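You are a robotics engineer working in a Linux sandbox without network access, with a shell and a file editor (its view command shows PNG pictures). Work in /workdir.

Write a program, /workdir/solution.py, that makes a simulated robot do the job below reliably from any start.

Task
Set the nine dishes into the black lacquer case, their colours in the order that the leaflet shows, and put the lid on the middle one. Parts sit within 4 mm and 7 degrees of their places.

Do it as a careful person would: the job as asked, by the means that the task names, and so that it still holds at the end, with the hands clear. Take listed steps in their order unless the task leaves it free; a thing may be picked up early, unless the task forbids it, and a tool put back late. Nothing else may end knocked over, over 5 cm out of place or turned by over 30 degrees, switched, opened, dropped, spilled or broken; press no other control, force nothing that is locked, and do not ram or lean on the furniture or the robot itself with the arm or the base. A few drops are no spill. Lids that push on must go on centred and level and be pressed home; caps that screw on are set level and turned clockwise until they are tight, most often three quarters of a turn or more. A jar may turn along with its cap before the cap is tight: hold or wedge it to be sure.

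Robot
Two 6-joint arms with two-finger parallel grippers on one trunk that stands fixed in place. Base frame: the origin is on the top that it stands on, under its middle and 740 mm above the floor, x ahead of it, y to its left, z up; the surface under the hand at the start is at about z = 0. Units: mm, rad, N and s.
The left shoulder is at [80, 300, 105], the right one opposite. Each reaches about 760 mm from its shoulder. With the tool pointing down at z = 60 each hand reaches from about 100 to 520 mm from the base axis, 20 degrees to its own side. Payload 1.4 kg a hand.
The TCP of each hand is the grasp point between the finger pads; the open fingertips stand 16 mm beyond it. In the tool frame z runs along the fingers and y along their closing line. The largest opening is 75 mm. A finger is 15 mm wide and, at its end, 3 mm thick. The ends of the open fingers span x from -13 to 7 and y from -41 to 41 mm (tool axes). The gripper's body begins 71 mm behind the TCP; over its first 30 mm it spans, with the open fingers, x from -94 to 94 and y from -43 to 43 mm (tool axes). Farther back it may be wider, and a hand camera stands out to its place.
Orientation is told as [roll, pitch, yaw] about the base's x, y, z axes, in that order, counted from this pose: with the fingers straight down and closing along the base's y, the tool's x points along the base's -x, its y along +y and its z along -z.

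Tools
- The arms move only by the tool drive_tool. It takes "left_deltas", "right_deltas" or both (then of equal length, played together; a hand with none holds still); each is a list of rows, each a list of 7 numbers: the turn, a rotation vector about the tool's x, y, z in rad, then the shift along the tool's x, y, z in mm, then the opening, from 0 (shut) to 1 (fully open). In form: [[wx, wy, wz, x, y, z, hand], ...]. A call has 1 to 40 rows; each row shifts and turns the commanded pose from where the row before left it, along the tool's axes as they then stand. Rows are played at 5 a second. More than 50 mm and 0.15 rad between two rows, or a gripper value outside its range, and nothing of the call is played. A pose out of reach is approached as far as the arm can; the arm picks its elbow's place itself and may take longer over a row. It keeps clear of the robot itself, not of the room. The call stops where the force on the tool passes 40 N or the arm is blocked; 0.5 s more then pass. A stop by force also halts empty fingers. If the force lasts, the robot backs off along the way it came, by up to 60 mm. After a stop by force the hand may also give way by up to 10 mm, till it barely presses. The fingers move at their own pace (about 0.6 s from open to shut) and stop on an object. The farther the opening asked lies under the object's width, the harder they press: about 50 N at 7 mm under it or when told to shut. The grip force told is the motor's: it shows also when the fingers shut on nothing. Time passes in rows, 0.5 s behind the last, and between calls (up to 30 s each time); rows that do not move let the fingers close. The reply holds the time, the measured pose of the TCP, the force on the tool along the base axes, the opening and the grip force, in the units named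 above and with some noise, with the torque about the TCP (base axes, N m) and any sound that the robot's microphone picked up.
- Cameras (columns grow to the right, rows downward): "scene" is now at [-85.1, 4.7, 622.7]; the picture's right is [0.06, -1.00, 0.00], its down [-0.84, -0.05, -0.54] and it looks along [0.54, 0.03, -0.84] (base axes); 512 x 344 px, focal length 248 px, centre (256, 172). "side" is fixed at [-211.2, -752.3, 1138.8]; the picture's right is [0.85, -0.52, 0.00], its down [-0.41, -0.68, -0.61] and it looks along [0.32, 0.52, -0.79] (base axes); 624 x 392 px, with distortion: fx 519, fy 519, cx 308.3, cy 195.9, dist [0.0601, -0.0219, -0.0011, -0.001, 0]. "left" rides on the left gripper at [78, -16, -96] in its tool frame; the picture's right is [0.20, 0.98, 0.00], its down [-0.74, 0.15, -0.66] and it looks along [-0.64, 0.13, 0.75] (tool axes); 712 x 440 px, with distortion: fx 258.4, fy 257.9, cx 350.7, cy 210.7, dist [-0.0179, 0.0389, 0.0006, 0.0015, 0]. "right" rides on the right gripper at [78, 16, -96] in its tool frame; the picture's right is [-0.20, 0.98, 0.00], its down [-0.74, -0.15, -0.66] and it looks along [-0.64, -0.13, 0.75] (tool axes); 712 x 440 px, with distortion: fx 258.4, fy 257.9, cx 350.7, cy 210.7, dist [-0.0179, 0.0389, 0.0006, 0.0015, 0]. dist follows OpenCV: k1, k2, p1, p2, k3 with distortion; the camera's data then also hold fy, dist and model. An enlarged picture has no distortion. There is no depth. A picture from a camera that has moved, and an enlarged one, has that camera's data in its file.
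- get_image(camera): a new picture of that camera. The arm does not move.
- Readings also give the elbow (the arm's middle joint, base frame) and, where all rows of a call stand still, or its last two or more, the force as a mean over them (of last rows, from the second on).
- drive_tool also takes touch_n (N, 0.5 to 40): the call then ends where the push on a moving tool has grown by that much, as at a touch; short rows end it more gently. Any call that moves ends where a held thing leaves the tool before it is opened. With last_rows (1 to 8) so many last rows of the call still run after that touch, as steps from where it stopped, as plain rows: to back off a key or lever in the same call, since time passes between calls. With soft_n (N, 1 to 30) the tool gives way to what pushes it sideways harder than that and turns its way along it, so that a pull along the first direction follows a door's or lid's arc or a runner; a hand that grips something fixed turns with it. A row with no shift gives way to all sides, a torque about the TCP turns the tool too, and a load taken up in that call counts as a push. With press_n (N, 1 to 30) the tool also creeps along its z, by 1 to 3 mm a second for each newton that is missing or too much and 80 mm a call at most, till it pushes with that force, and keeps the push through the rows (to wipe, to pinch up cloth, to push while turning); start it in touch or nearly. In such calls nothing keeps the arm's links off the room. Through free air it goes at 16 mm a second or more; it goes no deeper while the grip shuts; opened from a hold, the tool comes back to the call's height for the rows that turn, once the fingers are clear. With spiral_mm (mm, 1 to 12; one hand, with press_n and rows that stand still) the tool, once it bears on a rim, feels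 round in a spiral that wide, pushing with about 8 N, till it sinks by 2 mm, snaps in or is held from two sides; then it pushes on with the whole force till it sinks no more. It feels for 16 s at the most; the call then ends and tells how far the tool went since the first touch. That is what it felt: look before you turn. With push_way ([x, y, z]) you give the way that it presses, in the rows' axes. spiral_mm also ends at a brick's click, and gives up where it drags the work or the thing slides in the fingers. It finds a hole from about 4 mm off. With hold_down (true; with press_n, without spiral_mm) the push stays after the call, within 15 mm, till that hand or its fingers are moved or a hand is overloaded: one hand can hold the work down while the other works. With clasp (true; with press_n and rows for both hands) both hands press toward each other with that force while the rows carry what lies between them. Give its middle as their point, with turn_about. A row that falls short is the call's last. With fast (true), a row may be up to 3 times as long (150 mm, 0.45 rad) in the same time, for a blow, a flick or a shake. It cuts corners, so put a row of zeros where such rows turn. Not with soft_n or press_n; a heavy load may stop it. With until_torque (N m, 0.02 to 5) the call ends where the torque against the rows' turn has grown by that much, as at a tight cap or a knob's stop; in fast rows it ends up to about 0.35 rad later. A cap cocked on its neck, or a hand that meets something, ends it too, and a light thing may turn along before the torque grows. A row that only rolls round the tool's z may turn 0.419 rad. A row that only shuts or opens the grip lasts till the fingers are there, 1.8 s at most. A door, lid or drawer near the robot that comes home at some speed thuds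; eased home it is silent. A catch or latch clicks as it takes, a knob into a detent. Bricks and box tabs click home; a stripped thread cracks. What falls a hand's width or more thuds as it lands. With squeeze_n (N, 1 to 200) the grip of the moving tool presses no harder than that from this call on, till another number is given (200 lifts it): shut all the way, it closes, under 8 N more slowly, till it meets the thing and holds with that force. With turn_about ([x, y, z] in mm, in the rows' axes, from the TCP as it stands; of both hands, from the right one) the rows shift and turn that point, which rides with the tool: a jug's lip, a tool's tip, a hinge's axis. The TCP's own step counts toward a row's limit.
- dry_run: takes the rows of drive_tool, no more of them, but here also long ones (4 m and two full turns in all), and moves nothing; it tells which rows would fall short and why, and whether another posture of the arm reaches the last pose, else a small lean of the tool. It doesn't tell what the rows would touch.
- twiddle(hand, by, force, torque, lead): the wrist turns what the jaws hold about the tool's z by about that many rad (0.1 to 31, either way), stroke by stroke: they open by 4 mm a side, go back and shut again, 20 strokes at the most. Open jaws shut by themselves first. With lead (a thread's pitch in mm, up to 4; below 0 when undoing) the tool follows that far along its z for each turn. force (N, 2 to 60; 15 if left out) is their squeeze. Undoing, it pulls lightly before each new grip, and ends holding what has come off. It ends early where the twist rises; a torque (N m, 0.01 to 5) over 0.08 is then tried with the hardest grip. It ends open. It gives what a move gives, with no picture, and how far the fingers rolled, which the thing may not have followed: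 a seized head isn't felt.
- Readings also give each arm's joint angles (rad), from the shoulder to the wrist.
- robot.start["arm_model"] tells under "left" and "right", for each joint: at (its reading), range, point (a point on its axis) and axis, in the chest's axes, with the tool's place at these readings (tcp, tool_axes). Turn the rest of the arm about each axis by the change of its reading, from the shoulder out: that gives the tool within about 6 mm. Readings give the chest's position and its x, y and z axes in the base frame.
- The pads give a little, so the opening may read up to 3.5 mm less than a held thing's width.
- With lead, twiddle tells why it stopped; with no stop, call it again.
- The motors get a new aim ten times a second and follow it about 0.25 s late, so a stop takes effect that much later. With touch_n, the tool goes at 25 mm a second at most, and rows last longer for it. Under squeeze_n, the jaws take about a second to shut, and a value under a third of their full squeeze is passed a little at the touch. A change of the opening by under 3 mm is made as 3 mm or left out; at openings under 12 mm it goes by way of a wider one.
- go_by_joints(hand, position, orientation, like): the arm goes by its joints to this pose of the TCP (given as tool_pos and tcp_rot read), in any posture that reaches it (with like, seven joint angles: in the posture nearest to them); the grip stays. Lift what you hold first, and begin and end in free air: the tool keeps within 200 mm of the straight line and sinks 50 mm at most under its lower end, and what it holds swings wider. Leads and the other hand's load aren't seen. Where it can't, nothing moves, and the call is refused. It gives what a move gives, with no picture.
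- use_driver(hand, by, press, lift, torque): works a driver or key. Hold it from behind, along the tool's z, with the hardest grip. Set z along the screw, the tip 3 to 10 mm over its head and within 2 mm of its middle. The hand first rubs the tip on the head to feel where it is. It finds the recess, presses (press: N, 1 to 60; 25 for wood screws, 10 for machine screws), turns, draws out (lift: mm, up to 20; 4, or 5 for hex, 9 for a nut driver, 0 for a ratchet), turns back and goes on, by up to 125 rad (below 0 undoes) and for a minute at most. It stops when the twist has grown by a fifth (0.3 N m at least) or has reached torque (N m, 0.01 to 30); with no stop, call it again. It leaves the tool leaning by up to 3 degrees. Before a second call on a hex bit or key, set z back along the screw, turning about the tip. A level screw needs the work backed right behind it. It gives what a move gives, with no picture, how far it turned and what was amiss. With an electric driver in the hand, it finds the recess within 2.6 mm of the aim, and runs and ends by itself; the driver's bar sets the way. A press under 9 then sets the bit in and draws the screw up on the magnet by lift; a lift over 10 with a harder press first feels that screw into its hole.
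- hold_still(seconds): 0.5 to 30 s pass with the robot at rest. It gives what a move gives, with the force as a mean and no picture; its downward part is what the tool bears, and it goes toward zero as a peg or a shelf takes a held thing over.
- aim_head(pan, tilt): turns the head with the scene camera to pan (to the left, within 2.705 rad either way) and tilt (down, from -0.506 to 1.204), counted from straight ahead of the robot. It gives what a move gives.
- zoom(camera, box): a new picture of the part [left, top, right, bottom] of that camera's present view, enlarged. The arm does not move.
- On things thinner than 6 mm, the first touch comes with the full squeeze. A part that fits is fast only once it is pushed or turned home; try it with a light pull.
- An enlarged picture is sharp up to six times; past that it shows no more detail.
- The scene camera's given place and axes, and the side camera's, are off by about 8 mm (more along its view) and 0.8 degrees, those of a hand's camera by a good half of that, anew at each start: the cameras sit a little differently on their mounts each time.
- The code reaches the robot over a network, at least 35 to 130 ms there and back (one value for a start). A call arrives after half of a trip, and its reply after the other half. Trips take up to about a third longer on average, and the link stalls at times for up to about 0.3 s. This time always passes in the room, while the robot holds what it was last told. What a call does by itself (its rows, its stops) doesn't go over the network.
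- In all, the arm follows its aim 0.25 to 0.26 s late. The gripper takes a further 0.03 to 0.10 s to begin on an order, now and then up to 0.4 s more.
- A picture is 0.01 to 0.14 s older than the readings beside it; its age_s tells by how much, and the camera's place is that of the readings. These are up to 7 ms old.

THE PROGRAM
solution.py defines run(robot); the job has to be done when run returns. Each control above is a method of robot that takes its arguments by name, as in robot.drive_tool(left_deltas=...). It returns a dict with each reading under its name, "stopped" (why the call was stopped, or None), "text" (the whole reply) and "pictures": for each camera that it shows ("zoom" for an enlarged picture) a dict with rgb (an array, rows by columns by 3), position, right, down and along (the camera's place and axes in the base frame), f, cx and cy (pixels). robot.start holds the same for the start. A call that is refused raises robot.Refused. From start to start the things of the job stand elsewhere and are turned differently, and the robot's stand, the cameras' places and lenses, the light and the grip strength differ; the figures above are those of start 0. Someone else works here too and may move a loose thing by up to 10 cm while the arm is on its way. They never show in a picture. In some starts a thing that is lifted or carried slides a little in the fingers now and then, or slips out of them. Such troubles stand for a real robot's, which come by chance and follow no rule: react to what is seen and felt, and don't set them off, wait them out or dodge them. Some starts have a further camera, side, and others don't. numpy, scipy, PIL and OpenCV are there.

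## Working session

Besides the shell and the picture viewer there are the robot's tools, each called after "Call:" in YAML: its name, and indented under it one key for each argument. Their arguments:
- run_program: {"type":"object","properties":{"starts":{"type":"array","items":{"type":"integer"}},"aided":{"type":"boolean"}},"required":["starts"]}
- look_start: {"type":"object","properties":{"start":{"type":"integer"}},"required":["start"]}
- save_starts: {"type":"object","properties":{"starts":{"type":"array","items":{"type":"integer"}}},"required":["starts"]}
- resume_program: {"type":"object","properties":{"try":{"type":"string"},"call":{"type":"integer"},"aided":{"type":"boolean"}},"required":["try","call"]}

Start 0 reads:
clock: 0.0
left_tool_pos: [399.0, 294.5, 116.1]
left_tcp_rot: [-0.011, 0.002, 0.002]
left_contact_force: [0.0, -0.2, -0.5]
left_wrist_torque: [0.0, 0.0, 0.01]
left_opening: 74.9
left_grasp_force: 0.0
left_joint angles: [0.01, 0.436, 0.0, 1.326, 1.381, 1.56, 0.012]
left_elbow: [191.8, 299.0, 343.9]
right_tool_pos: [398.5, -294.9, 121.5]
right_tcp_rot: [0.008, 0.021, -0.009]
right_contact_force: [0.4, -0.3, 0.2]
right_wrist_torque: [0.02, -0.02, 0.02]
right_opening: 74.9
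right_grasp_force: 0.0
right_joint angles: [0.009, 0.456, 0.0, 1.281, 1.426, 1.562, 0.017]
right_elbow: [196.0, -299.0, 342.0]
chest position: [0.1, -0.0, 105.1]
chest axes: [[1.0, 0.0, 0.0], [0.0, 1.0, 0.0], [0.0, 0.0, 1.0]]
head pan, tilt: [0.063, 1.004]
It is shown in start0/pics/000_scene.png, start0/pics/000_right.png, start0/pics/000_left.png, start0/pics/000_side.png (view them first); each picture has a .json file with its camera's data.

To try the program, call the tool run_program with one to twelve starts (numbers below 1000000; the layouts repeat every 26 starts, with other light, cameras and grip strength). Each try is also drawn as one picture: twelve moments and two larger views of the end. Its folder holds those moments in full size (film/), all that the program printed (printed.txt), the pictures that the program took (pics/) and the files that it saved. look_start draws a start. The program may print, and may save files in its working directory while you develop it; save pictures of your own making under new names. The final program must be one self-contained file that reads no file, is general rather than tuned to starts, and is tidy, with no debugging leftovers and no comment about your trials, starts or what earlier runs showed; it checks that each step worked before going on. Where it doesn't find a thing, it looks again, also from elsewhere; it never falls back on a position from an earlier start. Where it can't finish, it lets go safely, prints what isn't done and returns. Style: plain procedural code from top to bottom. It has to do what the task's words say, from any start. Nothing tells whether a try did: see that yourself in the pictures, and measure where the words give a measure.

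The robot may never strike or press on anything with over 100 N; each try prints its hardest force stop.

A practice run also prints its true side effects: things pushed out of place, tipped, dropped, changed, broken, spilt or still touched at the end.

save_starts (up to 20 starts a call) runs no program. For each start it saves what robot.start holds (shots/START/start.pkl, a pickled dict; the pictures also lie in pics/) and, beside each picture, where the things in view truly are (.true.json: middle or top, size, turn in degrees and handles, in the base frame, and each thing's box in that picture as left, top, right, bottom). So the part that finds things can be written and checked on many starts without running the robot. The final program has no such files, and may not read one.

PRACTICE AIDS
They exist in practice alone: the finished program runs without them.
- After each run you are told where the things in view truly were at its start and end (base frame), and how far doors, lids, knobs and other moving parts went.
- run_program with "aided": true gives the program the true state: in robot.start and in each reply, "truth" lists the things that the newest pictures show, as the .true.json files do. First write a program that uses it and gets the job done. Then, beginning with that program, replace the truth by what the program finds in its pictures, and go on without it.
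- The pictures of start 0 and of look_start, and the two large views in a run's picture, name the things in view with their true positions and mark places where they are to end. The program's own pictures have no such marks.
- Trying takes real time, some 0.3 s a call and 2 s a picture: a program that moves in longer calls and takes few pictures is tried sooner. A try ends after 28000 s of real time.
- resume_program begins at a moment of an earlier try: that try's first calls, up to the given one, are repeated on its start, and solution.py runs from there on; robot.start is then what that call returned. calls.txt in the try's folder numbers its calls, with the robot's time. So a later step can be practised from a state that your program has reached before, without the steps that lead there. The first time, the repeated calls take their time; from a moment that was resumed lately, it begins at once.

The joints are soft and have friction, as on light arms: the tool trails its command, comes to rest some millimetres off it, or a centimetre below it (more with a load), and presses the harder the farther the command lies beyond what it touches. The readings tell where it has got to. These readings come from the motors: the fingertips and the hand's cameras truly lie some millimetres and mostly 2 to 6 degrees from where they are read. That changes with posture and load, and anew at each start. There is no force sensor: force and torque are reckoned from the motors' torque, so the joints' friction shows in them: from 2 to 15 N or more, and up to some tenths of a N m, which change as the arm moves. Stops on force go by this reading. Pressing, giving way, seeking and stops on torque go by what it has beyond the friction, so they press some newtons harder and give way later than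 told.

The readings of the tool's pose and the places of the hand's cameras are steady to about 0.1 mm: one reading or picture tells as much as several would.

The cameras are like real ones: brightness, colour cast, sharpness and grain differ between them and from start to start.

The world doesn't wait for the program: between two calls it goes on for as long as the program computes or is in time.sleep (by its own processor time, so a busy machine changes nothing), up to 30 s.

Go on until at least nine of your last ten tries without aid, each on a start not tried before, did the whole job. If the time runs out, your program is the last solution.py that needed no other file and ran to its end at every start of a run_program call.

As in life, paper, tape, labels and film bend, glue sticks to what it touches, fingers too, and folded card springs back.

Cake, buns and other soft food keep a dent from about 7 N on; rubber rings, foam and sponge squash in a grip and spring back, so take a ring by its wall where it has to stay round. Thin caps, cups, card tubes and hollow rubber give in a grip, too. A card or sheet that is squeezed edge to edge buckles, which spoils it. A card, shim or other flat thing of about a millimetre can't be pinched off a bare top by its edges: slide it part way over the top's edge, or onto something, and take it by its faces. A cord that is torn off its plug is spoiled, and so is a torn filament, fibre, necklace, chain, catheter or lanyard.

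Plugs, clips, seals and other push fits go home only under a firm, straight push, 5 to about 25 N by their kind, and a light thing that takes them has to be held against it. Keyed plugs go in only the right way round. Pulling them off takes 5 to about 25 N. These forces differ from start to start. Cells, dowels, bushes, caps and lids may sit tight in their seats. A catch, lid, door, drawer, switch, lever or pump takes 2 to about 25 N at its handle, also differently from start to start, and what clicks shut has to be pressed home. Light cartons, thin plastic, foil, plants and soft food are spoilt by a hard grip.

```bash
cd /workdir; ls -laR . | head -50; for f in start0/pics/*.json; do echo $f; cat $f; echo; done; nproc; free -g; python3 -c "import cv2, scipy, numpy; print(cv2.__version__, scipy.__version__, numpy.__version__)"
```

```text
.:
total 16
drwxr-xr-x  4 agent agent 4096 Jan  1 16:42 .
drwxr-xr-x 22 root  root  4096 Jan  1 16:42 ..
drwxr-xr-x  2 agent agent 4096 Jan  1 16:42 pics
drwxr-xr-x  3 agent agent 4096 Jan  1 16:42 start0

./pics:
total 8
drwxr-xr-x 2 agent agent 4096 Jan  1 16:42 .
drwxr-xr-x 4 agent agent 4096 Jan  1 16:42 ..

./start0:
total 12
drwxr-xr-x 3 agent agent 4096 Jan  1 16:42 .
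drwxr-xr-x 4 agent agent 4096 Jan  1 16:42 ..
drwxr-xr-x 2 agent agent 4096 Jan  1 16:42 pics

./start0/pics:
total 1456
drwxr-xr-x 2 agent agent   4096 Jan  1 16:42 .
drwxr-xr-x 3 agent agent   4096 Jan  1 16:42 ..
-rw-r--r-- 1 agent agent    273 Jan  1  1970 000_left.json
-rw-r--r-- 1 agent agent 394193 Jan  1  1970 000_left.png
-rw-r--r-- 1 agent agent    275 Jan  1  1970 000_right.json
-rw-r--r-- 1 agent agent 395360 Jan  1  1970 000_right.png
-rw-r--r-- 1 agent agent    193 Jan  1  1970 000_scene.json
-rw-r--r-- 1 agent agent 262939 Jan  1  1970 000_scene.png
-rw-r--r-- 1 agent agent    274 Jan  1  1970 000_side.json
-rw-r--r-- 1 agent agent 404903 Jan  1  1970 000_side.png
start0/pics/000_left.json
{"position": [321.5, 279.1, 212.9], "right": [-0.2057, 0.9786, -0.0089], "down": [0.7406, 0.1616, 0.6522], "along": [0.6397, 0.1276, -0.758], "f": 258.4, "cx": 350.7, "cy": 210.7, "fy": 257.9, "dist": [-0.0179, 0.0389, 0.0006, 0.0015, 0], "model": "radial", "age_s": 0.108}
start0/pics/000_right.json
{"position": [322.1, -278.3, 219.4], "right": [0.2104, 0.9776, 0.0044], "down": [0.7522, -0.1648, 0.6381], "along": [0.6245, -0.1309, -0.7699], "f": 258.4, "cx": 350.7, "cy": 210.7, "fy": 257.9, "dist": [-0.0179, 0.0389, 0.0006, 0.0015, 0], "model": "radial", "age_s": 0.131}
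start0/pics/000_scene.json
{"position": [-85.1, 4.7, 622.7], "right": [0.0621, -0.9981, 0.0], "down": [-0.8422, -0.0524, -0.5367], "along": [0.5356, 0.0333, -0.8438], "f": 248.0, "cx": 256.0, "cy": 172.0, "age_s": 0.116}
start0/pics/000_side.json
{"position": [-211.2, -752.3, 1138.8], "right": [0.8543, -0.5198, 0.0], "down": [-0.4126, -0.6783, -0.608], "along": [0.316, 0.5194, -0.7939], "f": 519.0, "cx": 308.3, "cy": 195.9, "fy": 519.0, "dist": [0.0601, -0.0219, -0.0011, -0.001, 0], "model": "radial", "age_s": 0.12}
2
               total        used        free      shared  buff/cache   available
Mem:               3           0           3           0           0           3
Swap:              0           0           0
4.12.0 1.16.1 2.3.5
```

View /workdir/start0/pics/000_scene.png

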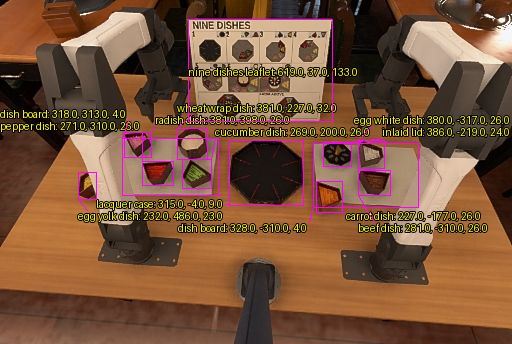

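View /workdir/start0/pics/000_right.png

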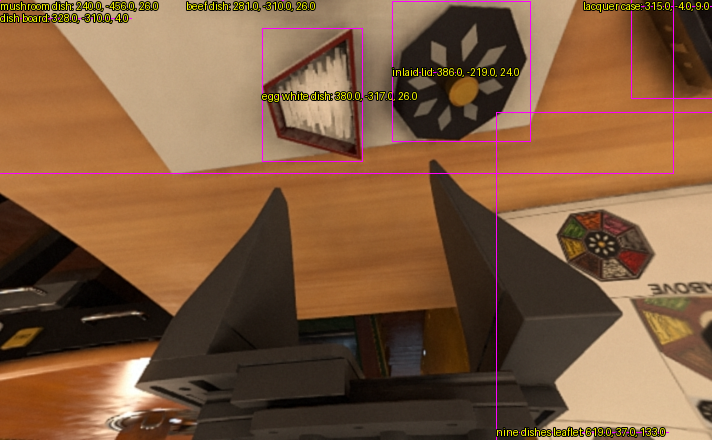

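View /workdir/start0/pics/000_left.png

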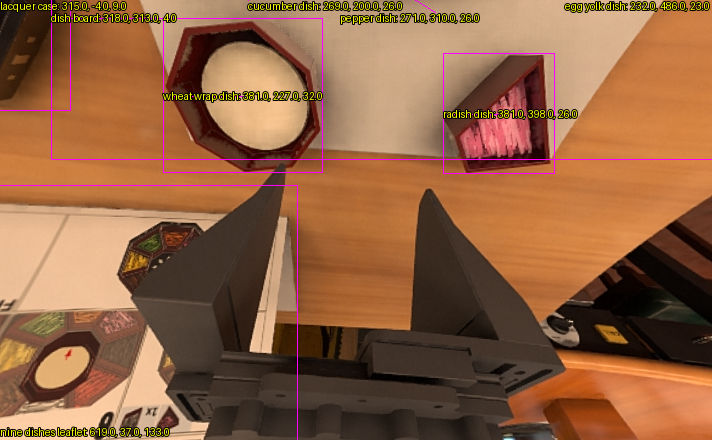

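View /workdir/start0/pics/000_side.png

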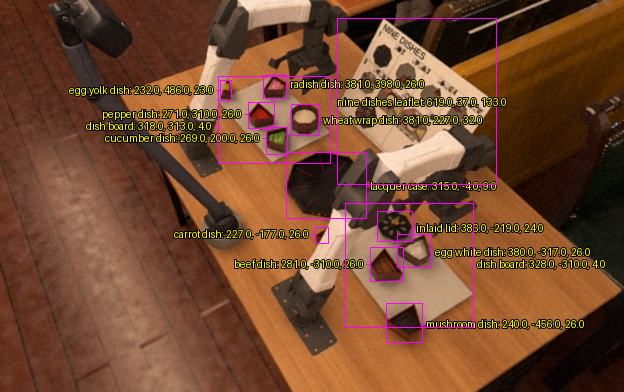

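Call:
save_starts:
  starts: [0,1,2,3,4,5,6,7,8,9,10,11,12,13,14,15,16,17,18,19]

```text
shots/0: start.pkl, pics/000_scene.true.json, pics/000_right.true.json, pics/000_left.true.json, pics/000_side.true.json
shots/1: start.pkl, pics/000_scene.true.json, pics/000_right.true.json, pics/000_left.true.json, pics/000_side.true.json
shots/2: start.pkl, pics/000_scene.true.json, pics/000_right.true.json, pics/000_left.true.json, pics/000_side.true.json
shots/3: start.pkl, pics/000_scene.true.json, pics/000_right.true.json, pics/000_left.true.json, pics/000_side.true.json
shots/4: start.pkl, pics/000_scene.true.json, pics/000_right.true.json, pics/000_left.true.json, pics/000_side.true.json
shots/5: start.pkl, pics/000_scene.true.json, pics/000_right.true.json, pics/000_left.true.json, pics/000_side.true.json
shots/6: start.pkl, pics/000_scene.true.json, pics/000_right.true.json, pics/000_left.true.json, pics/000_side.true.json
shots/7: start.pkl, pics/000_scene.true.json, pics/000_right.true.json, pics/000_left.true.json, pics/000_side.true.json
shots/8: start.pkl, pics/000_scene.true.json, pics/000_right.true.json, pics/000_left.true.json, pics/000_side.true.json
shots/9: start.pkl, pics/000_scene.true.json, pics/000_right.true.json, pics/000_left.true.json, pics/000_side.true.json
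shots/10: start.pkl, pics/000_scene.true.json, pics/000_right.true.json, pics/000_left.true.json, pics/000_side.true.json
shots/11: start.pkl, pics/000_scene.true.json, pics/000_right.true.json, pics/000_left.true.json, pics/000_side.true.json
shots/12: start.pkl, pics/000_scene.true.json, pics/000_right.true.json, pics/000_left.true.json, pics/000_side.true.json
shots/13: start.pkl, pics/000_scene.true.json, pics/000_right.true.json, pics/000_left.true.json, pics/000_side.true.json
shots/14: start.pkl, pics/000_scene.true.json, pics/000_right.true.json, pics/000_left.true.json, pics/000_side.true.json
shots/15: start.pkl, pics/000_scene.true.json, pics/000_right.true.json, pics/000_left.true.json, pics/000_side.true.json
shots/16: start.pkl, pics/000_scene.true.json, pics/000_right.true.json, pics/000_left.true.json, pics/000_side.true.json
shots/17: start.pkl, pics/000_scene.true.json, pics/000_right.true.json, pics/000_left.true.json, pics/000_side.true.json
shots/18: start.pkl, pics/000_scene.true.json, pics/000_right.true.json, pics/000_left.true.json, pics/000_side.true.json
shots/19: start.pkl, pics/000_scene.true.json, pics/000_right.true.json, pics/000_left.true.json, pics/000_side.true.json
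```

Call:
save_starts:
  starts: [20,21,22,23,24,25,26,27,28,29,30,31]

```text
shots/20: start.pkl, pics/000_scene.true.json, pics/000_right.true.json, pics/000_left.true.json, pics/000_side.true.json
shots/21: start.pkl, pics/000_scene.true.json, pics/000_right.true.json, pics/000_left.true.json, pics/000_side.true.json
shots/22: start.pkl, pics/000_scene.true.json, pics/000_right.true.json, pics/000_left.true.json, pics/000_side.true.json
shots/23: start.pkl, pics/000_scene.true.json, pics/000_right.true.json, pics/000_left.true.json, pics/000_side.true.json
shots/24: start.pkl, pics/000_scene.true.json, pics/000_right.true.json, pics/000_left.true.json, pics/000_side.true.json
shots/25: start.pkl, pics/000_scene.true.json, pics/000_right.true.json, pics/000_left.true.json, pics/000_side.true.json
shots/26: start.pkl, pics/000_scene.true.json, pics/000_right.true.json, pics/000_left.true.json, pics/000_side.true.json
shots/27: start.pkl, pics/000_scene.true.json, pics/000_right.true.json, pics/000_left.true.json, pics/000_side.true.json
shots/28: start.pkl, pics/000_scene.true.json, pics/000_right.true.json, pics/000_left.true.json, pics/000_side.true.json
shots/29: start.pkl, pics/000_scene.true.json, pics/000_right.true.json, pics/000_left.true.json, pics/000_side.true.json
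shots/30: start.pkl, pics/000_scene.true.json, pics/000_right.true.json, pics/000_left.true.json, pics/000_side.true.json
shots/31: start.pkl, pics/000_scene.true.json, pics/000_right.true.json, pics/000_left.true.json, pics/000_side.true.json
```

```bash
cd /workdir; ls shots/0 shots/0/pics pics | head -40; cat shots/0/pics/000_scene.true.json; echo; python3 -c "
import pickle
d=pickle.load(open('shots/0/start.pkl','rb'))
for k,v in d.items():
    if k=='pictures':
        for c,p in v.items(): print(c,{a:(b if a!='rgb' else b.shape) for a,b in p.items()})
    else: print(k,repr(v))
"
```

```text
pics:

shots/0:
pics
start.pkl

shots/0/pics:
000_left.json
000_left.png
000_left.true.json
000_right.json
000_right.png
000_right.true.json
000_scene.json
000_scene.png
000_scene.true.json
000_side.json
000_side.png
000_side.true.json
{"time_s": 0.0, "things": [{"name": "lacquer case", "centre": [315.0, -4.0, 9.0], "size": [215.0, 215.0, 18.0], "yaw": -89.0, "tilt": 0, "foot_top_z": [0.0, 18.0], "box": [229, 140, 303, 205]}, {"name": "carrot dish", "centre": [227.0, -177.0, 26.0], "size": [82.0, 58.0, 36.0], "yaw": -175.0, "tilt": 0, "foot_top_z": [8.0, 44.0], "box": [316, 181, 342, 212]}, {"name": "cucumber dish", "centre": [269.0, 200.0, 26.0], "size": [82.0, 58.0, 36.0], "yaw": 56.0, "tilt": 0, "foot_top_z": [8.0, 44.0], "box": [182, 159, 211, 188]}, {"name": "egg yolk dish", "centre": [232.0, 486.0, 23.0], "size": [82.0, 58.0, 36.0], "yaw": -45.0, "tilt": 10, "foot_top_z": [-4.0, 50.0], "box": [78, 172, 96, 199]}, {"name": "beef dish", "centre": [281.0, -310.0, 26.0], "size": [82.0, 58.0, 36.0], "yaw": 86.0, "tilt": 0, "foot_top_z": [8.0, 44.0], "box": [358, 170, 390, 195]}, {"name": "egg white dish", "centre": [380.0, -317.0, 26.0], "size": [82.0, 58.0, 36.0], "yaw": 177.0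, "tilt": 0, "foot_top_z": [8.0, 44.0], "box": [358, 140, 384, 168]}, {"name": "pepper dish", "centre": [271.0, 310.0, 26.0], "size": [82.0, 58.0, 36.0], "yaw": 99.0, "tilt": 0, "foot_top_z": [8.0, 44.0], "box": [142, 161, 173, 185]}, {"name": "mushroom dish", "centre": [240.0, -456.0, 26.0], "size": [82.0, 58.0, 36.0], "yaw": 180.0, "tilt": 0, "foot_top_z": [8.0, 44.0]}, {"name": "radish dish", "centre": [381.0, 398.0, 26.0], "size": [82.0, 58.0, 36.0], "yaw": -142.0, "tilt": 0, "foot_top_z": [8.0, 44.0], "box": [124, 132, 151, 157]}, {"name": "wheat wrap dish", "centre": [381.0, 227.0, 32.0], "size": [84.0, 84.0, 48.0], "yaw": -76.0, "tilt": 0, "foot_top_z": [8.0, 56.0], "box": [177, 128, 207, 159]}, {"name": "inlaid lid", "centre": [386.0, -219.0, 24.0], "size": [84.0, 84.0, 32.0], "yaw": -102.0, "tilt": 0, "foot_top_z": [8.0, 40.0], "box": [323, 142, 351, 166]}, {"name": "dish board", "centre": [328.0, -310.0, 4.0], "size": [320.0, 210.0, 8.0], "yaw": -90.0, "tilt": 0, "foot_top_z": [0.0, 8.0], "box": [313, 143, 418, 207]}, {"name": "dish board", "centre": [318.0, 313.0, 4.0], "size": [320.0, 210.0, 8.0], "yaw": -86.0, "tilt": 0, "foot_top_z": [0.0, 8.0], "box": [122, 138, 218, 195]}, {"name": "nine dishes leaflet", "centre": [619.0, 37.0, 133.0], "size": [420.0, 193.0, 265.0], "yaw": -86.0, "tilt": 0, "foot_top_z": [0.0, 265.0], "box": [188, 19, 332, 121]}]}
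stopped None
text 'clock: 0.0\nleft_tool_pos: [399.0, 294.5, 116.1]\nleft_tcp_rot: [-0.011, 0.002, 0.002]\nleft_contact_force: [0.0, -0.2, -0.5]\nleft_wrist_torque: [0.0, 0.0, 0.01]\nleft_opening: 74.9\nleft_grasp_force: 0.0\nleft_joint angles: [0.01, 0.436, 0.0, 1.326, 1.381, 1.56, 0.012]\nleft_elbow: [191.8, 299.0, 343.9]\nright_tool_pos: [398.5, -294.9, 121.5]\nright_tcp_rot: [0.008, 0.021, -0.009]\nright_contact_force: [0.4, -0.3, 0.2]\nright_wrist_torque: [0.02, -0.02, 0.02]\nright_opening: 74.9\nright_grasp_force: 0.0\nright_joint angles: [0.009, 0.456, 0.0, 1.281, 1.426, 1.562, 0.017]\nright_elbow: [196.0, -299.0, 342.0]\nchest position: [0.1, -0.0, 105.1]\nchest axes: [[1.0, 0.0, 0.0], [0.0, 1.0, 0.0], [0.0, 0.0, 1.0]]\nhead pan, tilt: [0.063, 1.004]'
clock 0.0
left_tool_pos [399.0, 294.5, 116.1]
left_tcp_rot [-0.011, 0.002, 0.002]
left_contact_force [0.0, -0.2, -0.5]
left_wrist_torque [0.0, 0.0, 0.01]
left_opening 74.9
left_grasp_force 0.0
left_joint angles [0.01, 0.436, 0.0, 1.326, 1.381, 1.56, 0.012]
left_elbow [191.8, 299.0, 343.9]
right_tool_pos [398.5, -294.9, 121.5]
right_tcp_rot [0.008, 0.021, -0.009]
right_contact_force [0.4, -0.3, 0.2]
right_wrist_torque [0.02, -0.02, 0.02]
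right_opening 74.9
right_grasp_force 0.0
right_joint angles [0.009, 0.456, 0.0, 1.281, 1.426, 1.562, 0.017]
right_elbow [196.0, -299.0, 342.0]
chest position [0.1, -0.0, 105.1]
chest axes [[1.0, 0.0, 0.0], [0.0, 1.0, 0.0], [0.0, 0.0, 1.0]]
head pan, tilt [0.063, 1.004]
scene {'position': array([-85.1,   4.7, 622.7]), 'right': array([ 0.0621, -0.9981,  0.    ]), 'down': array([-0.8422, -0.0524, -0.5367]), 'along': array([ 0.5356,  0.0333, -0.8438]), 'f': 248.0, 'cx': 256.0, 'cy': 172.0, 'age_s': 0.116, 'rgb': (344, 512, 3)}
right {'position': array([ 322.1, -278.3,  219.4]), 'right': array([0.2104, 0.9776, 0.0044]), 'down': array([ 0.7522, -0.1648,  0.6381]), 'along': array([ 0.6245, -0.1309, -0.7699]), 'f': 258.4, 'cx': 350.7, 'cy': 210.7, 'fy': 257.9, 'dist': array([-0.0179,  0.0389,  0.0006,  0.0015,  0.    ]), 'model': 'radial', 'age_s': 0.131, 'rgb': (440, 712, 3)}
left {'position': array([321.5, 279.1, 212.9]), 'right': array([-0.2057,  0.9786, -0.0089]), 'down': array([0.7406, 0.1616, 0.6522]), 'along': array([ 0.6397,  0.1276, -0.758 ]), 'f': 258.4, 'cx': 350.7, 'cy': 210.7, 'fy': 257.9, 'dist': array([-0.0179,  0.0389,  0.0006,  0.0015,  0.    ]), 'model': 'radial', 'age_s': 0.108, 'rgb': (440, 712, 3)}
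side {'position': array([-211.2, -752.3, 1138.8]), 'right': array([ 0.8543, -0.5198,  0.    ]), 'down': array([-0.4126, -0.6783, -0.608 ]), 'along': array([ 0.316 ,  0.5194, -0.7939]), 'f': 519.0, 'cx': 308.3, 'cy': 195.9, 'fy': 519.0, 'dist': array([ 0.0601, -0.0219, -0.0011, -0.001 ,  0.    ]), 'model': 'radial', 'age_s': 0.12, 'rgb': (392, 624, 3)}
arm_model {'left': {'at': [0.00977, 0.43686, 0.00017, 1.32628, 1.38056, 1.56085, 0.01187], 'range': [[-2.58309, 3.01942], [-1.53589, 2.05949], [0.0, 0.0], [0.03491, 3.05433], [-1.53589, 1.53589], [0.03491, 3.10669], [-2.05949, 2.05949]], 'point': [[60.0, 300.0, -40.9], [80.0, 299.8, 0.0], [80.0, 299.8, 0.0], [191.7, 298.7, 239.2], [443.6, 296.2, 251.3], [483.0, 295.9, 177.2], [443.4, 295.9, 142.0]], 'axis': [[0.0, 0.0, -1.0], [0.0097, 1.0, 0.0], [0.0, 0.0, 0.0], [0.0097, 1.0, 0.0], [0.0097, 1.0, 0.0], [1.0, -0.0097, -0.0022], [0.0023, 0.0099, 0.9999]], 'slides': [False, False, False, False, False, False, False], 'tcp': [399.1, 294.5, 11.1], 'tool_axes': [[-1.0, -0.0022, 0.0024], [-0.0022, 0.9999, -0.0099], [-0.0023, -0.0099, -0.9999]]}, 'right': {'at': [0.00838, 0.45518, 0.0, 1.28194, 1.42593, 1.56137, 0.01676], 'range': [[-2.58309, 3.01942], [-1.53589, 2.05949], [0.0, 0.0], [0.03491, 3.05433], [-1.53589, 1.53589], [0.03491, 3.10669], [-2.05949, 2.05949]], 'point': [[60.0, -300.0, -40.9], [80.0, -299.8, 0.0], [80.0, -299.8, 0.0], [196.1, -298.8, 237.1], [447.6, -296.7, 255.8], [485.5, -296.4, 180.9], [445.3, -296.4, 146.5]], 'axis': [[0.0, 0.0, 1.0], [-0.0084, 1.0, 0.0], [0.0, 0.0, 0.0], [-0.0084, 1.0, 0.0], [-0.0084, 1.0, 0.0], [-0.9997, -0.0084, 0.0215], [-0.0216, 0.0093, -0.9997]], 'slides': [False, False, False, False, False, False, False], 'tcp': [398.5, -294.9, 16.5], 'tool_axes': [[-0.9997, 0.0084, 0.0216], [0.0086,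 0.9999, 0.0091], [-0.0216, 0.0093, -0.9997]]}}
```

```bash
cd /workdir; python3 -c "
import json,glob,pickle
for s in range(32):
    T={}
    for f in glob.glob(f'shots/{s}/pics/*.true.json'):
        for t in json.load(open(f))['things']:
            T[(t['name'],t['centre'][1]>0 if 'board' in t['name'] else 0)]=t
    d=pickle.load(open(f'shots/{s}/start.pkl','rb'))
    print('---',s,list(d['pictures']),d['left_tool_pos'],d['right_tool_pos'],d['head pan, tilt'],d['pictures']['scene']['position'],d['pictures']['scene']['f'],d['pictures']['left']['f'],d['pictures']['left']['rgb'].shape, d['chest position'])
    if s<8:
      for k,t in sorted(T.items()): print('  ',t['name'],t['centre'],t['size'],t['yaw'],t['tilt'],t['foot_top_z'],[ (a,b) for a,b in t.items() if a not in ('name','centre','size','yaw','tilt','foot_top_z','box')])
"
python3 -c "
from PIL import Image
W=Image.new('RGB',(512*4,344*4))
for s in range(16):
    W.paste(Image.open(f'/workdir/shots/{s}/pics/000_scene.png').resize((512,344)),((s%4)*512,(s//4)*344))
W.save('/workdir/m1.png')
"
```

```text
--- 0 ['scene', 'right', 'left', 'side'] [399.0, 294.5, 116.1] [398.5, -294.9, 121.5] [0.063, 1.004] [-85.1   4.7 622.7] 248.0 258.4 (440, 712, 3) [0.1, -0.0, 105.1]
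   beef dish [281.0, -310.0, 26.0] [82.0, 58.0, 36.0] 86.0 0 [8.0, 44.0] []
   carrot dish [227.0, -177.0, 26.0] [82.0, 58.0, 36.0] -175.0 0 [8.0, 44.0] []
   cucumber dish [269.0, 200.0, 26.0] [82.0, 58.0, 36.0] 56.0 0 [8.0, 44.0] []
   dish board [328.0, -310.0, 4.0] [320.0, 210.0, 8.0] -90.0 0 [0.0, 8.0] []
   dish board [318.0, 313.0, 4.0] [320.0, 210.0, 8.0] -86.0 0 [0.0, 8.0] []
   egg white dish [380.0, -317.0, 26.0] [82.0, 58.0, 36.0] 177.0 0 [8.0, 44.0] []
   egg yolk dish [232.0, 486.0, 23.0] [82.0, 58.0, 36.0] -45.0 10 [-4.0, 50.0] []
   inlaid lid [386.0, -219.0, 24.0] [84.0, 84.0, 32.0] -102.0 0 [8.0, 40.0] []
   lacquer case [315.0, -4.0, 9.0] [215.0, 215.0, 18.0] -89.0 0 [0.0, 18.0] []
   mushroom dish [240.0, -456.0, 26.0] [82.0, 58.0, 36.0] 180.0 0 [8.0, 44.0] []
   nine dishes leaflet [619.0, 37.0, 133.0] [420.0, 193.0, 265.0] -86.0 0 [0.0, 265.0] []
   pepper dish [271.0, 310.0, 26.0] [82.0, 58.0, 36.0] 99.0 0 [8.0, 44.0] []
   radish dish [381.0, 398.0, 26.0] [82.0, 58.0, 36.0] -142.0 0 [8.0, 44.0] []
   wheat wrap dish [381.0, 227.0, 32.0] [84.0, 84.0, 48.0] -76.0 0 [8.0, 56.0] []
--- 1 ['scene', 'right', 'left', 'side'] [396.9, 294.6, 115.5] [398.4, -294.9, 120.7] [-0.073, 1.037] [-87.5  -5.3 620.2] 259.4 258.4 (440, 712, 3) [0.1, 0.0, 104.9]
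   beef dish [215.0, -380.0, 26.0] [82.0, 58.0, 36.0] 46.0 0 [8.0, 44.0] []
   carrot dish [180.0, -264.0, 26.0] [82.0, 58.0, 36.0] 142.0 0 [8.0, 44.0] []
   cucumber dish [222.0, 159.0, 26.0] [82.0, 58.0, 36.0] -84.0 0 [8.0, 44.0] []
   dish board [265.0, -345.0, 4.0] [320.0, 210.0, 8.0] -90.0 0 [0.0, 8.0] []
   dish board [272.0, 268.0, 4.0] [320.0, 210.0, 8.0] -92.0 0 [0.0, 8.0] []
   egg white dish [317.0, -395.0, 26.0] [82.0, 58.0, 36.0] 100.0 0 [8.0, 44.0] []
   egg yolk dish [208.0, 421.0, 26.0] [82.0, 58.0, 36.0] 8.0 0 [8.0, 44.0] []
   inlaid lid [323.0, -255.0, 24.0] [84.0, 84.0, 32.0] -102.0 0 [8.0, 40.0] []
   lacquer case [302.0, -42.0, 9.0] [215.0, 215.0, 18.0] -94.0 0 [0.0, 18.0] []
   mushroom dish [258.0, -521.0, 23.0] [82.0, 58.0, 36.0] 154.0 11 [-2.0, 49.0] []
   nine dishes leaflet [568.0, 73.0, 133.0] [420.0, 193.0, 265.0] -94.0 0 [0.0, 265.0] []
   pepper dish [251.0, 301.0, 26.0] [82.0, 58.0, 36.0] 83.0 0 [8.0, 44.0] []
   radish dish [351.0, 407.0, 26.0] [82.0, 58.0, 36.0] 67.0 0 [8.0, 44.0] []
   wheat wrap dish [327.0, 176.0, 32.0] [84.0, 84.0, 48.0] -82.0 0 [8.0, 56.0] []
--- 2 ['scene', 'right', 'left', 'side'] [398.9, 294.8, 108.1] [400.0, -294.6, 124.0] [-0.016, 0.977] [-83.2  -1.2 624.6] 248.9 258.4 (440, 712, 3) [-0.2, -0.2, 104.9]
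   beef dish [268.0, -295.0, 26.0] [82.0, 58.0, 36.0] 86.0 0 [8.0, 44.0] []
   carrot dish [268.0, -185.0, 26.0] [82.0, 58.0, 36.0] -96.0 0 [8.0, 44.0] []
   cucumber dish [265.0, 205.0, 26.0] [82.0, 58.0, 36.0] -83.0 0 [8.0, 44.0] []
   dish board [315.0, -295.0, 4.0] [320.0, 210.0, 8.0] -90.0 0 [0.0, 8.0] []
   dish board [315.0, 314.0, 4.0] [320.0, 210.0, 8.0] -91.0 0 [0.0, 8.0] []
   egg white dish [386.0, -338.0, 26.0] [82.0, 58.0, 36.0] -106.0 0 [8.0, 44.0] []
   egg yolk dish [200.0, 431.0, 24.0] [82.0, 58.0, 36.0] -157.0 8 [-1.0, 49.0] []
   inlaid lid [373.0, -205.0, 24.0] [84.0, 84.0, 32.0] -102.0 0 [8.0, 40.0] []
   lacquer case [360.0, 23.0, 9.0] [215.0, 215.0, 18.0] -93.0 0 [0.0, 18.0] []
   mushroom dish [247.0, -467.0, 24.0] [82.0, 58.0, 36.0] -153.0 12 [-3.0, 51.0] []
   nine dishes leaflet [599.0, 50.0, 133.0] [420.0, 193.0, 265.0] -93.0 0 [0.0, 265.0] []
   pepper dish [268.0, 315.0, 26.0] [82.0, 58.0, 36.0] 94.0 0 [8.0, 44.0] []
   radish dish [412.0, 433.0, 26.0] [82.0, 58.0, 36.0] -135.0 0 [8.0, 44.0] []
   wheat wrap dish [390.0, 281.0, 32.0] [84.0, 84.0, 48.0] 141.0 0 [8.0, 56.0] []
--- 3 ['scene', 'right', 'left', 'side'] [399.2, 294.0, 113.4] [397.7, -294.9, 120.8] [0.072, 1.096] [-92.    4.8 616. ] 226.9 258.4 (440, 712, 3) [-0.2, -0.0, 105.1]
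   beef dish [218.0, -295.0, 26.0] [82.0, 58.0, 36.0] 86.0 0 [8.0, 44.0] []
   carrot dish [218.0, -185.0, 26.0] [82.0, 58.0, 36.0] -96.0 0 [8.0, 44.0] []
   cucumber dish [220.0, 202.0, 26.0] [82.0, 58.0, 36.0] -85.0 0 [8.0, 44.0] []
   dish board [265.0, -295.0, 4.0] [320.0, 210.0, 8.0] -90.0 0 [0.0, 8.0] []
   dish board [272.0, 310.0, 4.0] [320.0, 210.0, 8.0] -93.0 0 [0.0, 8.0] []
   egg white dish [337.0, -333.0, 26.0] [82.0, 58.0, 36.0] 107.0 0 [8.0, 44.0] []
   egg yolk dish [191.0, 487.0, 24.0] [82.0, 58.0, 36.0] 166.0 11 [-1.0, 48.0] []
   inlaid lid [323.0, -205.0, 24.0] [84.0, 84.0, 32.0] -102.0 0 [8.0, 40.0] []
   lacquer case [269.0, 8.0, 9.0] [215.0, 215.0, 18.0] -90.0 0 [0.0, 18.0] []
   mushroom dish [197.0, -442.0, 26.0] [82.0, 58.0, 36.0] 83.0 0 [8.0, 44.0] []
   nine dishes leaflet [524.0, 35.0, 133.0] [420.0, 193.0, 265.0] -95.0 0 [0.0, 265.0] []
   pepper dish [225.0, 312.0, 26.0] [82.0, 58.0, 36.0] 92.0 0 [8.0, 44.0] []
   radish dish [379.0, 385.0, 26.0] [82.0, 58.0, 36.0] -48.0 0 [8.0, 44.0] []
   wheat wrap dish [338.0, 200.0, 32.0] [84.0, 84.0, 48.0] -171.0 0 [8.0, 56.0] []
--- 4 ['scene', 'right', 'left', 'side'] [396.5, 294.7, 111.7] [400.5, -294.9, 120.1] [-0.028, 0.984] [-83.7  -2.2 624.1] 259.8 258.4 (440, 712, 3) [-0.0, -0.0, 105.1]
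   beef dish [268.0, -345.0, 26.0] [82.0, 58.0, 36.0] 86.0 0 [8.0, 44.0] []
   carrot dish [270.0, -253.0, 26.0] [82.0, 58.0, 36.0] -179.0 0 [8.0, 44.0] []
   cucumber dish [265.0, 167.0, 26.0] [82.0, 58.0, 36.0] -79.0 0 [8.0, 44.0] []
   dish board [315.0, -345.0, 4.0] [320.0, 210.0, 8.0] -90.0 0 [0.0, 8.0] []
   dish board [305.0, 279.0, 4.0] [320.0, 210.0, 8.0] -87.0 0 [0.0, 8.0] []
   egg white dish [367.0, -395.0, 26.0] [82.0, 58.0, 36.0] 100.0 0 [8.0, 44.0] []
   egg yolk dish [238.0, 420.0, 26.0] [82.0, 58.0, 36.0] -84.0 0 [8.0, 44.0] []
   inlaid lid [373.0, -255.0, 24.0] [84.0, 84.0, 32.0] -102.0 0 [8.0, 40.0] []
   lacquer case [367.0, -47.0, 9.0] [215.0, 215.0, 18.0] -95.0 0 [0.0, 18.0] []
   mushroom dish [235.0, -452.0, 26.0] [82.0, 58.0, 36.0] 119.0 0 [8.0, 44.0] []
   nine dishes leaflet [615.0, -51.0, 133.0] [420.0, 193.0, 265.0] -87.0 0 [0.0, 265.0] []
   pepper dish [258.0, 276.0, 26.0] [82.0, 58.0, 36.0] 98.0 0 [8.0, 44.0] []
   radish dish [385.0, 348.0, 26.0] [82.0, 58.0, 36.0] -162.0 0 [8.0, 44.0] []
   wheat wrap dish [382.0, 175.0, 32.0] [84.0, 84.0, 48.0] 167.0 0 [8.0, 56.0] []
--- 5 ['scene', 'right', 'left', 'side'] [397.6, 293.7, 121.0] [394.7, -295.4, 126.0] [0.009, 0.88] [-76.7   0.8 632.6] 193.6 258.4 (440, 712, 3) [0.1, -0.1, 105.0]
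   beef dish [263.0, -294.0, 26.0] [82.0, 58.0, 36.0] 89.0 0 [8.0, 44.0] []
   carrot dish [236.0, -165.0, 26.0] [82.0, 58.0, 36.0] -164.0 0 [8.0, 44.0] []
   cucumber dish [276.0, 231.0, 26.0] [82.0, 58.0, 36.0] -90.0 0 [8.0, 44.0] []
   dish board [310.0, -292.0, 4.0] [320.0, 210.0, 8.0] -87.0 0 [0.0, 8.0] []
   dish board [338.0, 333.0, 4.0] [320.0, 210.0, 8.0] -98.0 0 [0.0, 8.0] []
   egg white dish [389.0, -329.0, 26.0] [82.0, 58.0, 36.0] -175.0 0 [8.0, 44.0] []
   egg yolk dish [329.0, 474.0, 26.0] [82.0, 58.0, 36.0] -80.0 0 [8.0, 44.0] []
   inlaid lid [371.0, -220.0, 24.0] [84.0, 84.0, 32.0] -122.0 0 [8.0, 40.0] []
   lacquer case [335.0, 10.0, 9.0] [215.0, 215.0, 18.0] -90.0 0 [0.0, 18.0] []
   mushroom dish [312.0, -446.0, 26.0] [82.0, 58.0, 36.0] -28.0 0 [8.0, 44.0] []
   nine dishes leaflet [604.0, 92.0, 133.0] [420.0, 193.0, 265.0] -92.0 0 [0.0, 265.0] []
   pepper dish [291.0, 340.0, 26.0] [82.0, 58.0, 36.0] 87.0 0 [8.0, 44.0] []
   radish dish [433.0, 384.0, 26.0] [82.0, 58.0, 36.0] 169.0 0 [8.0, 44.0] []
   wheat wrap dish [398.0, 198.0, 32.0] [84.0, 84.0, 48.0] 42.0 0 [8.0, 56.0] []
--- 6 ['scene', 'right', 'left', 'side'] [398.0, 294.7, 116.7] [398.1, -294.6, 120.8] [0.098, 0.937] [-80.7   7.8 627.8] 232.1 258.4 (440, 712, 3) [-0.1, 0.1, 105.0]
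   beef dish [224.0, -259.0, 26.0] [82.0, 58.0, 36.0] 90.0 0 [8.0, 44.0] []
   carrot dish [154.0, -144.0, 26.0] [82.0, 58.0, 36.0] -121.0 11 [-1.0, 53.0] []
   cucumber dish [231.0, 267.0, 26.0] [82.0, 58.0, 36.0] -83.0 0 [8.0, 44.0] []
   dish board [271.0, -255.0, 4.0] [320.0, 210.0, 8.0] -86.0 0 [0.0, 8.0] []
   dish board [281.0, 376.0, 4.0] [320.0, 210.0, 8.0] -91.0 0 [0.0, 8.0] []
   egg white dish [326.0, -301.0, 26.0] [82.0, 58.0, 36.0] 104.0 0 [8.0, 44.0] []
   egg yolk dish [270.0, 525.0, 26.0] [82.0, 58.0, 36.0] 4.0 0 [8.0, 44.0] []
   inlaid lid [322.0, -161.0, 24.0] [84.0, 84.0, 32.0] -98.0 0 [8.0, 40.0] []
   lacquer case [264.0, 57.0, 9.0] [215.0, 215.0, 18.0] -98.0 0 [0.0, 18.0] []
   mushroom dish [227.0, -354.0, 26.0] [82.0, 58.0, 36.0] -163.0 0 [8.0, 44.0] []
   nine dishes leaflet [518.0, 172.0, 133.0] [420.0, 193.0, 265.0] -93.0 0 [0.0, 265.0] []
   pepper dish [234.0, 377.0, 26.0] [82.0, 58.0, 36.0] 94.0 0 [8.0, 44.0] []
   radish dish [334.0, 425.0, 26.0] [82.0, 58.0, 36.0] 84.0 0 [8.0, 44.0] []
   wheat wrap dish [336.0, 284.0, 32.0] [84.0, 84.0, 48.0] -81.0 0 [8.0, 56.0] []
--- 7 ['scene', 'right', 'left', 'side'] [391.7, 294.7, 117.9] [398.5, -294.4, 120.9] [0.005, 1.009] [-8.530e+01  4.000e-01  6.223e+02] 233.0 258.4 (440, 712, 3) [0.1, 0.1, 105.0]
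   beef dish [298.0, -308.0, 26.0] [82.0, 58.0, 36.0] 160.0 0 [8.0, 44.0] []
   carrot dish [221.0, -174.0, 26.0] [82.0, 58.0, 36.0] 137.0 0 [8.0, 44.0] []
   cucumber dish [283.0, 188.0, 26.0] [82.0, 58.0, 36.0] -80.0 0 [8.0, 44.0] []
   dish board [315.0, -295.0, 4.0] [320.0, 210.0, 8.0] -90.0 0 [0.0, 8.0] []
   dish board [325.0, 300.0, 4.0] [320.0, 210.0, 8.0] -88.0 0 [0.0, 8.0] []
   egg white dish [397.0, -358.0, 26.0] [82.0, 58.0, 36.0] -76.0 0 [8.0, 44.0] []
   egg yolk dish [220.0, 418.0, 26.0] [82.0, 58.0, 36.0] -77.0 0 [8.0, 44.0] []
   inlaid lid [373.0, -205.0, 24.0] [84.0, 84.0, 32.0] -102.0 0 [8.0, 40.0] []
   lacquer case [335.0, 10.0, 9.0] [215.0, 215.0, 18.0] -90.0 0 [0.0, 18.0] []
   mushroom dish [327.0, -469.0, 24.0] [82.0, 58.0, 36.0] -81.0 9 [-1.0, 49.0] []
   nine dishes leaflet [594.0, 60.0, 133.0] [420.0, 193.0, 265.0] -87.0 0 [0.0, 265.0] []
   pepper dish [279.0, 298.0, 26.0] [82.0, 58.0, 36.0] 97.0 0 [8.0, 44.0] []
   radish dish [341.0, 457.0, 26.0] [82.0, 58.0, 36.0] -97.0 0 [8.0, 44.0] []
   wheat wrap dish [387.0, 213.0, 32.0] [84.0, 84.0, 48.0] -78.0 0 [8.0, 56.0] []
--- 8 ['scene', 'right', 'left', 'side'] [398.1, 294.8, 124.8] [395.6, -293.8, 127.9] [0.037, 1.038] [-87.5   2.6 620.1] 211.3 258.4 (440, 712, 3) [-0.1, 0.0, 105.1]
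--- 9 ['scene', 'right', 'left', 'side'] [397.8, 295.0, 115.2] [398.2, -295.0, 120.9] [0.033, 0.981] [-83.4   2.6 624.4] 258.7 258.4 (440, 712, 3) [-0.1, 0.0, 105.2]
--- 10 ['scene', 'right', 'left', 'side'] [398.0, 294.8, 116.0] [397.8, -294.8, 120.7] [0.033, 1.004] [-84.9   2.5 622.7] 248.0 258.4 (440, 712, 3) [-0.0, 0.1, 105.1]
--- 11 ['scene', 'right', 'left', 'side'] [397.4, 294.2, 115.9] [399.8, -294.3, 120.7] [0.01, 0.967] [-82.3   0.8 625.5] 238.8 258.4 (440, 712, 3) [0.0, 0.1, 105.0]
--- 12 ['scene', 'right', 'left', 'side'] [397.7, 295.6, 115.5] [398.6, -294.6, 120.9] [0.023, 1.014] [-85.8   1.7 621.9] 243.4 258.4 (440, 712, 3) [0.1, 0.0, 104.9]
--- 13 ['scene', 'right', 'left', 'side'] [397.8, 293.7, 110.1] [399.3, -294.5, 131.5] [-0.003, 1.033] [-8.710e+01 -3.000e-01  6.205e+02] 216.9 258.4 (440, 712, 3) [0.1, 0.0, 105.1]
--- 14 ['scene', 'right', 'left', 'side'] [391.4, 294.1, 119.6] [397.2, -294.4, 121.3] [0.028, 0.843] [-74.5   2.4 635.6] 229.9 258.4 (440, 712, 3) [-0.1, -0.1, 104.8]
--- 15 ['scene', 'right', 'left', 'side'] [399.9, 293.9, 113.2] [398.3, -294.9, 120.0] [-0.147, 0.899] [-78.8 -12.1 630.9] 202.7 258.4 (440, 712, 3) [-0.1, -0.0, 104.8]
--- 16 ['scene', 'right', 'left', 'side'] [204.5, 625.0, 113.1] [397.2, -294.2, 121.3] [0.202, 1.15] [-97.5  12.8 612.5] 241.5 258.4 (440, 712, 3) [-0.0, -0.0, 104.8]
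--- 17 ['scene', 'right', 'left', 'side'] [398.0, 294.4, 111.5] [400.9, -294.4, 120.1] [0.059, 0.997] [-84.6   4.5 623.1] 235.0 258.4 (440, 712, 3) [-0.1, 0.1, 105.0]
--- 18 ['scene', 'right', 'left', 'side'] [397.6, 294.2, 116.7] [397.7, -294.1, 121.7] [0.166, 0.983] [-84.6  12.6 624.2] 266.0 258.4 (440, 712, 3) [0.1, -0.1, 105.1]
--- 19 ['scene', 'right', 'left', 'side'] [398.5, 294.8, 108.4] [398.7, -294.9, 127.9] [0.017, 0.984] [-83.7   1.3 624.1] 225.2 258.4 (440, 712, 3) [0.0, 0.0, 104.9]
--- 20 ['scene', 'right', 'left', 'side'] [392.7, 294.2, 116.3] [398.1, -294.8, 120.5] [-0.066, 0.969] [-82.7  -5.1 625.3] 261.3 258.4 (440, 712, 3) [0.0, 0.1, 104.9]
--- 21 ['scene', 'right', 'left', 'side'] [397.2, 294.1, 122.7] [394.5, -295.0, 127.6] [0.129, 0.833] [-74.6  11.1 636.5] 198.2 258.4 (440, 712, 3) [0.1, -0.1, 105.0]
--- 22 ['scene', 'right', 'left', 'side'] [397.1, 294.8, 116.1] [399.1, -294.4, 121.0] [-0.003, 0.986] [-8.37e+01 -3.00e-01  6.24e+02] 255.3 258.4 (440, 712, 3) [0.1, 0.1, 104.9]
--- 23 ['scene', 'right', 'left', 'side'] [398.2, 293.8, 116.1] [398.8, -294.7, 120.7] [0.026, 0.988] [-83.8   1.9 623.9] 239.2 258.4 (440, 712, 3) [-0.1, 0.0, 105.1]
--- 24 ['scene', 'right', 'left', 'side'] [399.0, 294.6, 116.6] [397.5, -294.1, 121.9] [0.026, 0.993] [-84.2   1.9 623.5] 213.0 258.4 (440, 712, 3) [-0.1, 0.0, 104.9]
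--- 25 ['scene', 'right', 'left', 'side'] [394.3, 295.2, 129.0] [396.3, -294.5, 128.5] [0.044, 0.888] [-77.3   3.6 631.8] 202.8 258.4 (440, 712, 3) [-0.2, -0.1, 105.1]
--- 26 ['scene', 'right', 'left', 'side'] [399.0, 294.4, 116.1] [398.4, -294.8, 121.2] [0.003, 1.14] [-9.540e+01  3.000e-01  6.132e+02] 204.3 258.4 (440, 712, 3) [-0.0, 0.1, 105.1]
--- 27 ['scene', 'right', 'left', 'side'] [396.4, 294.6, 115.4] [398.1, -295.2, 120.4] [-0.126, 1.086] [-91.6  -8.7 616.8] 196.1 258.4 (440, 712, 3) [-0.0, -0.1, 105.1]
--- 28 ['scene', 'right', 'left', 'side'] [399.1, 294.8, 108.0] [400.4, -294.7, 124.0] [-0.033, 1.033] [-87.1  -2.5 620.5] 231.8 258.4 (440, 712, 3) [-0.1, 0.0, 105.0]
--- 29 ['scene', 'right', 'left', 'side'] [399.8, 293.9, 113.2] [397.6, -295.1, 120.6] [0.061, 1.058] [-89.    4.3 618.7] 199.4 258.4 (440, 712, 3) [-0.1, 0.0, 105.0]
--- 30 ['scene', 'right', 'left', 'side'] [396.2, 294.5, 111.9] [400.5, -294.9, 120.3] [-0.044, 1.028] [-86.8  -3.2 620.9] 226.1 258.4 (440, 712, 3) [-0.1, -0.2, 105.1]
--- 31 ['scene', 'right', 'left', 'side'] [397.6, 293.7, 121.0] [394.3, -295.4, 126.2] [0.017, 0.817] [-73.    1.4 637.9] 221.7 258.4 (440, 712, 3) [-0.1, -0.1, 105.1]
```

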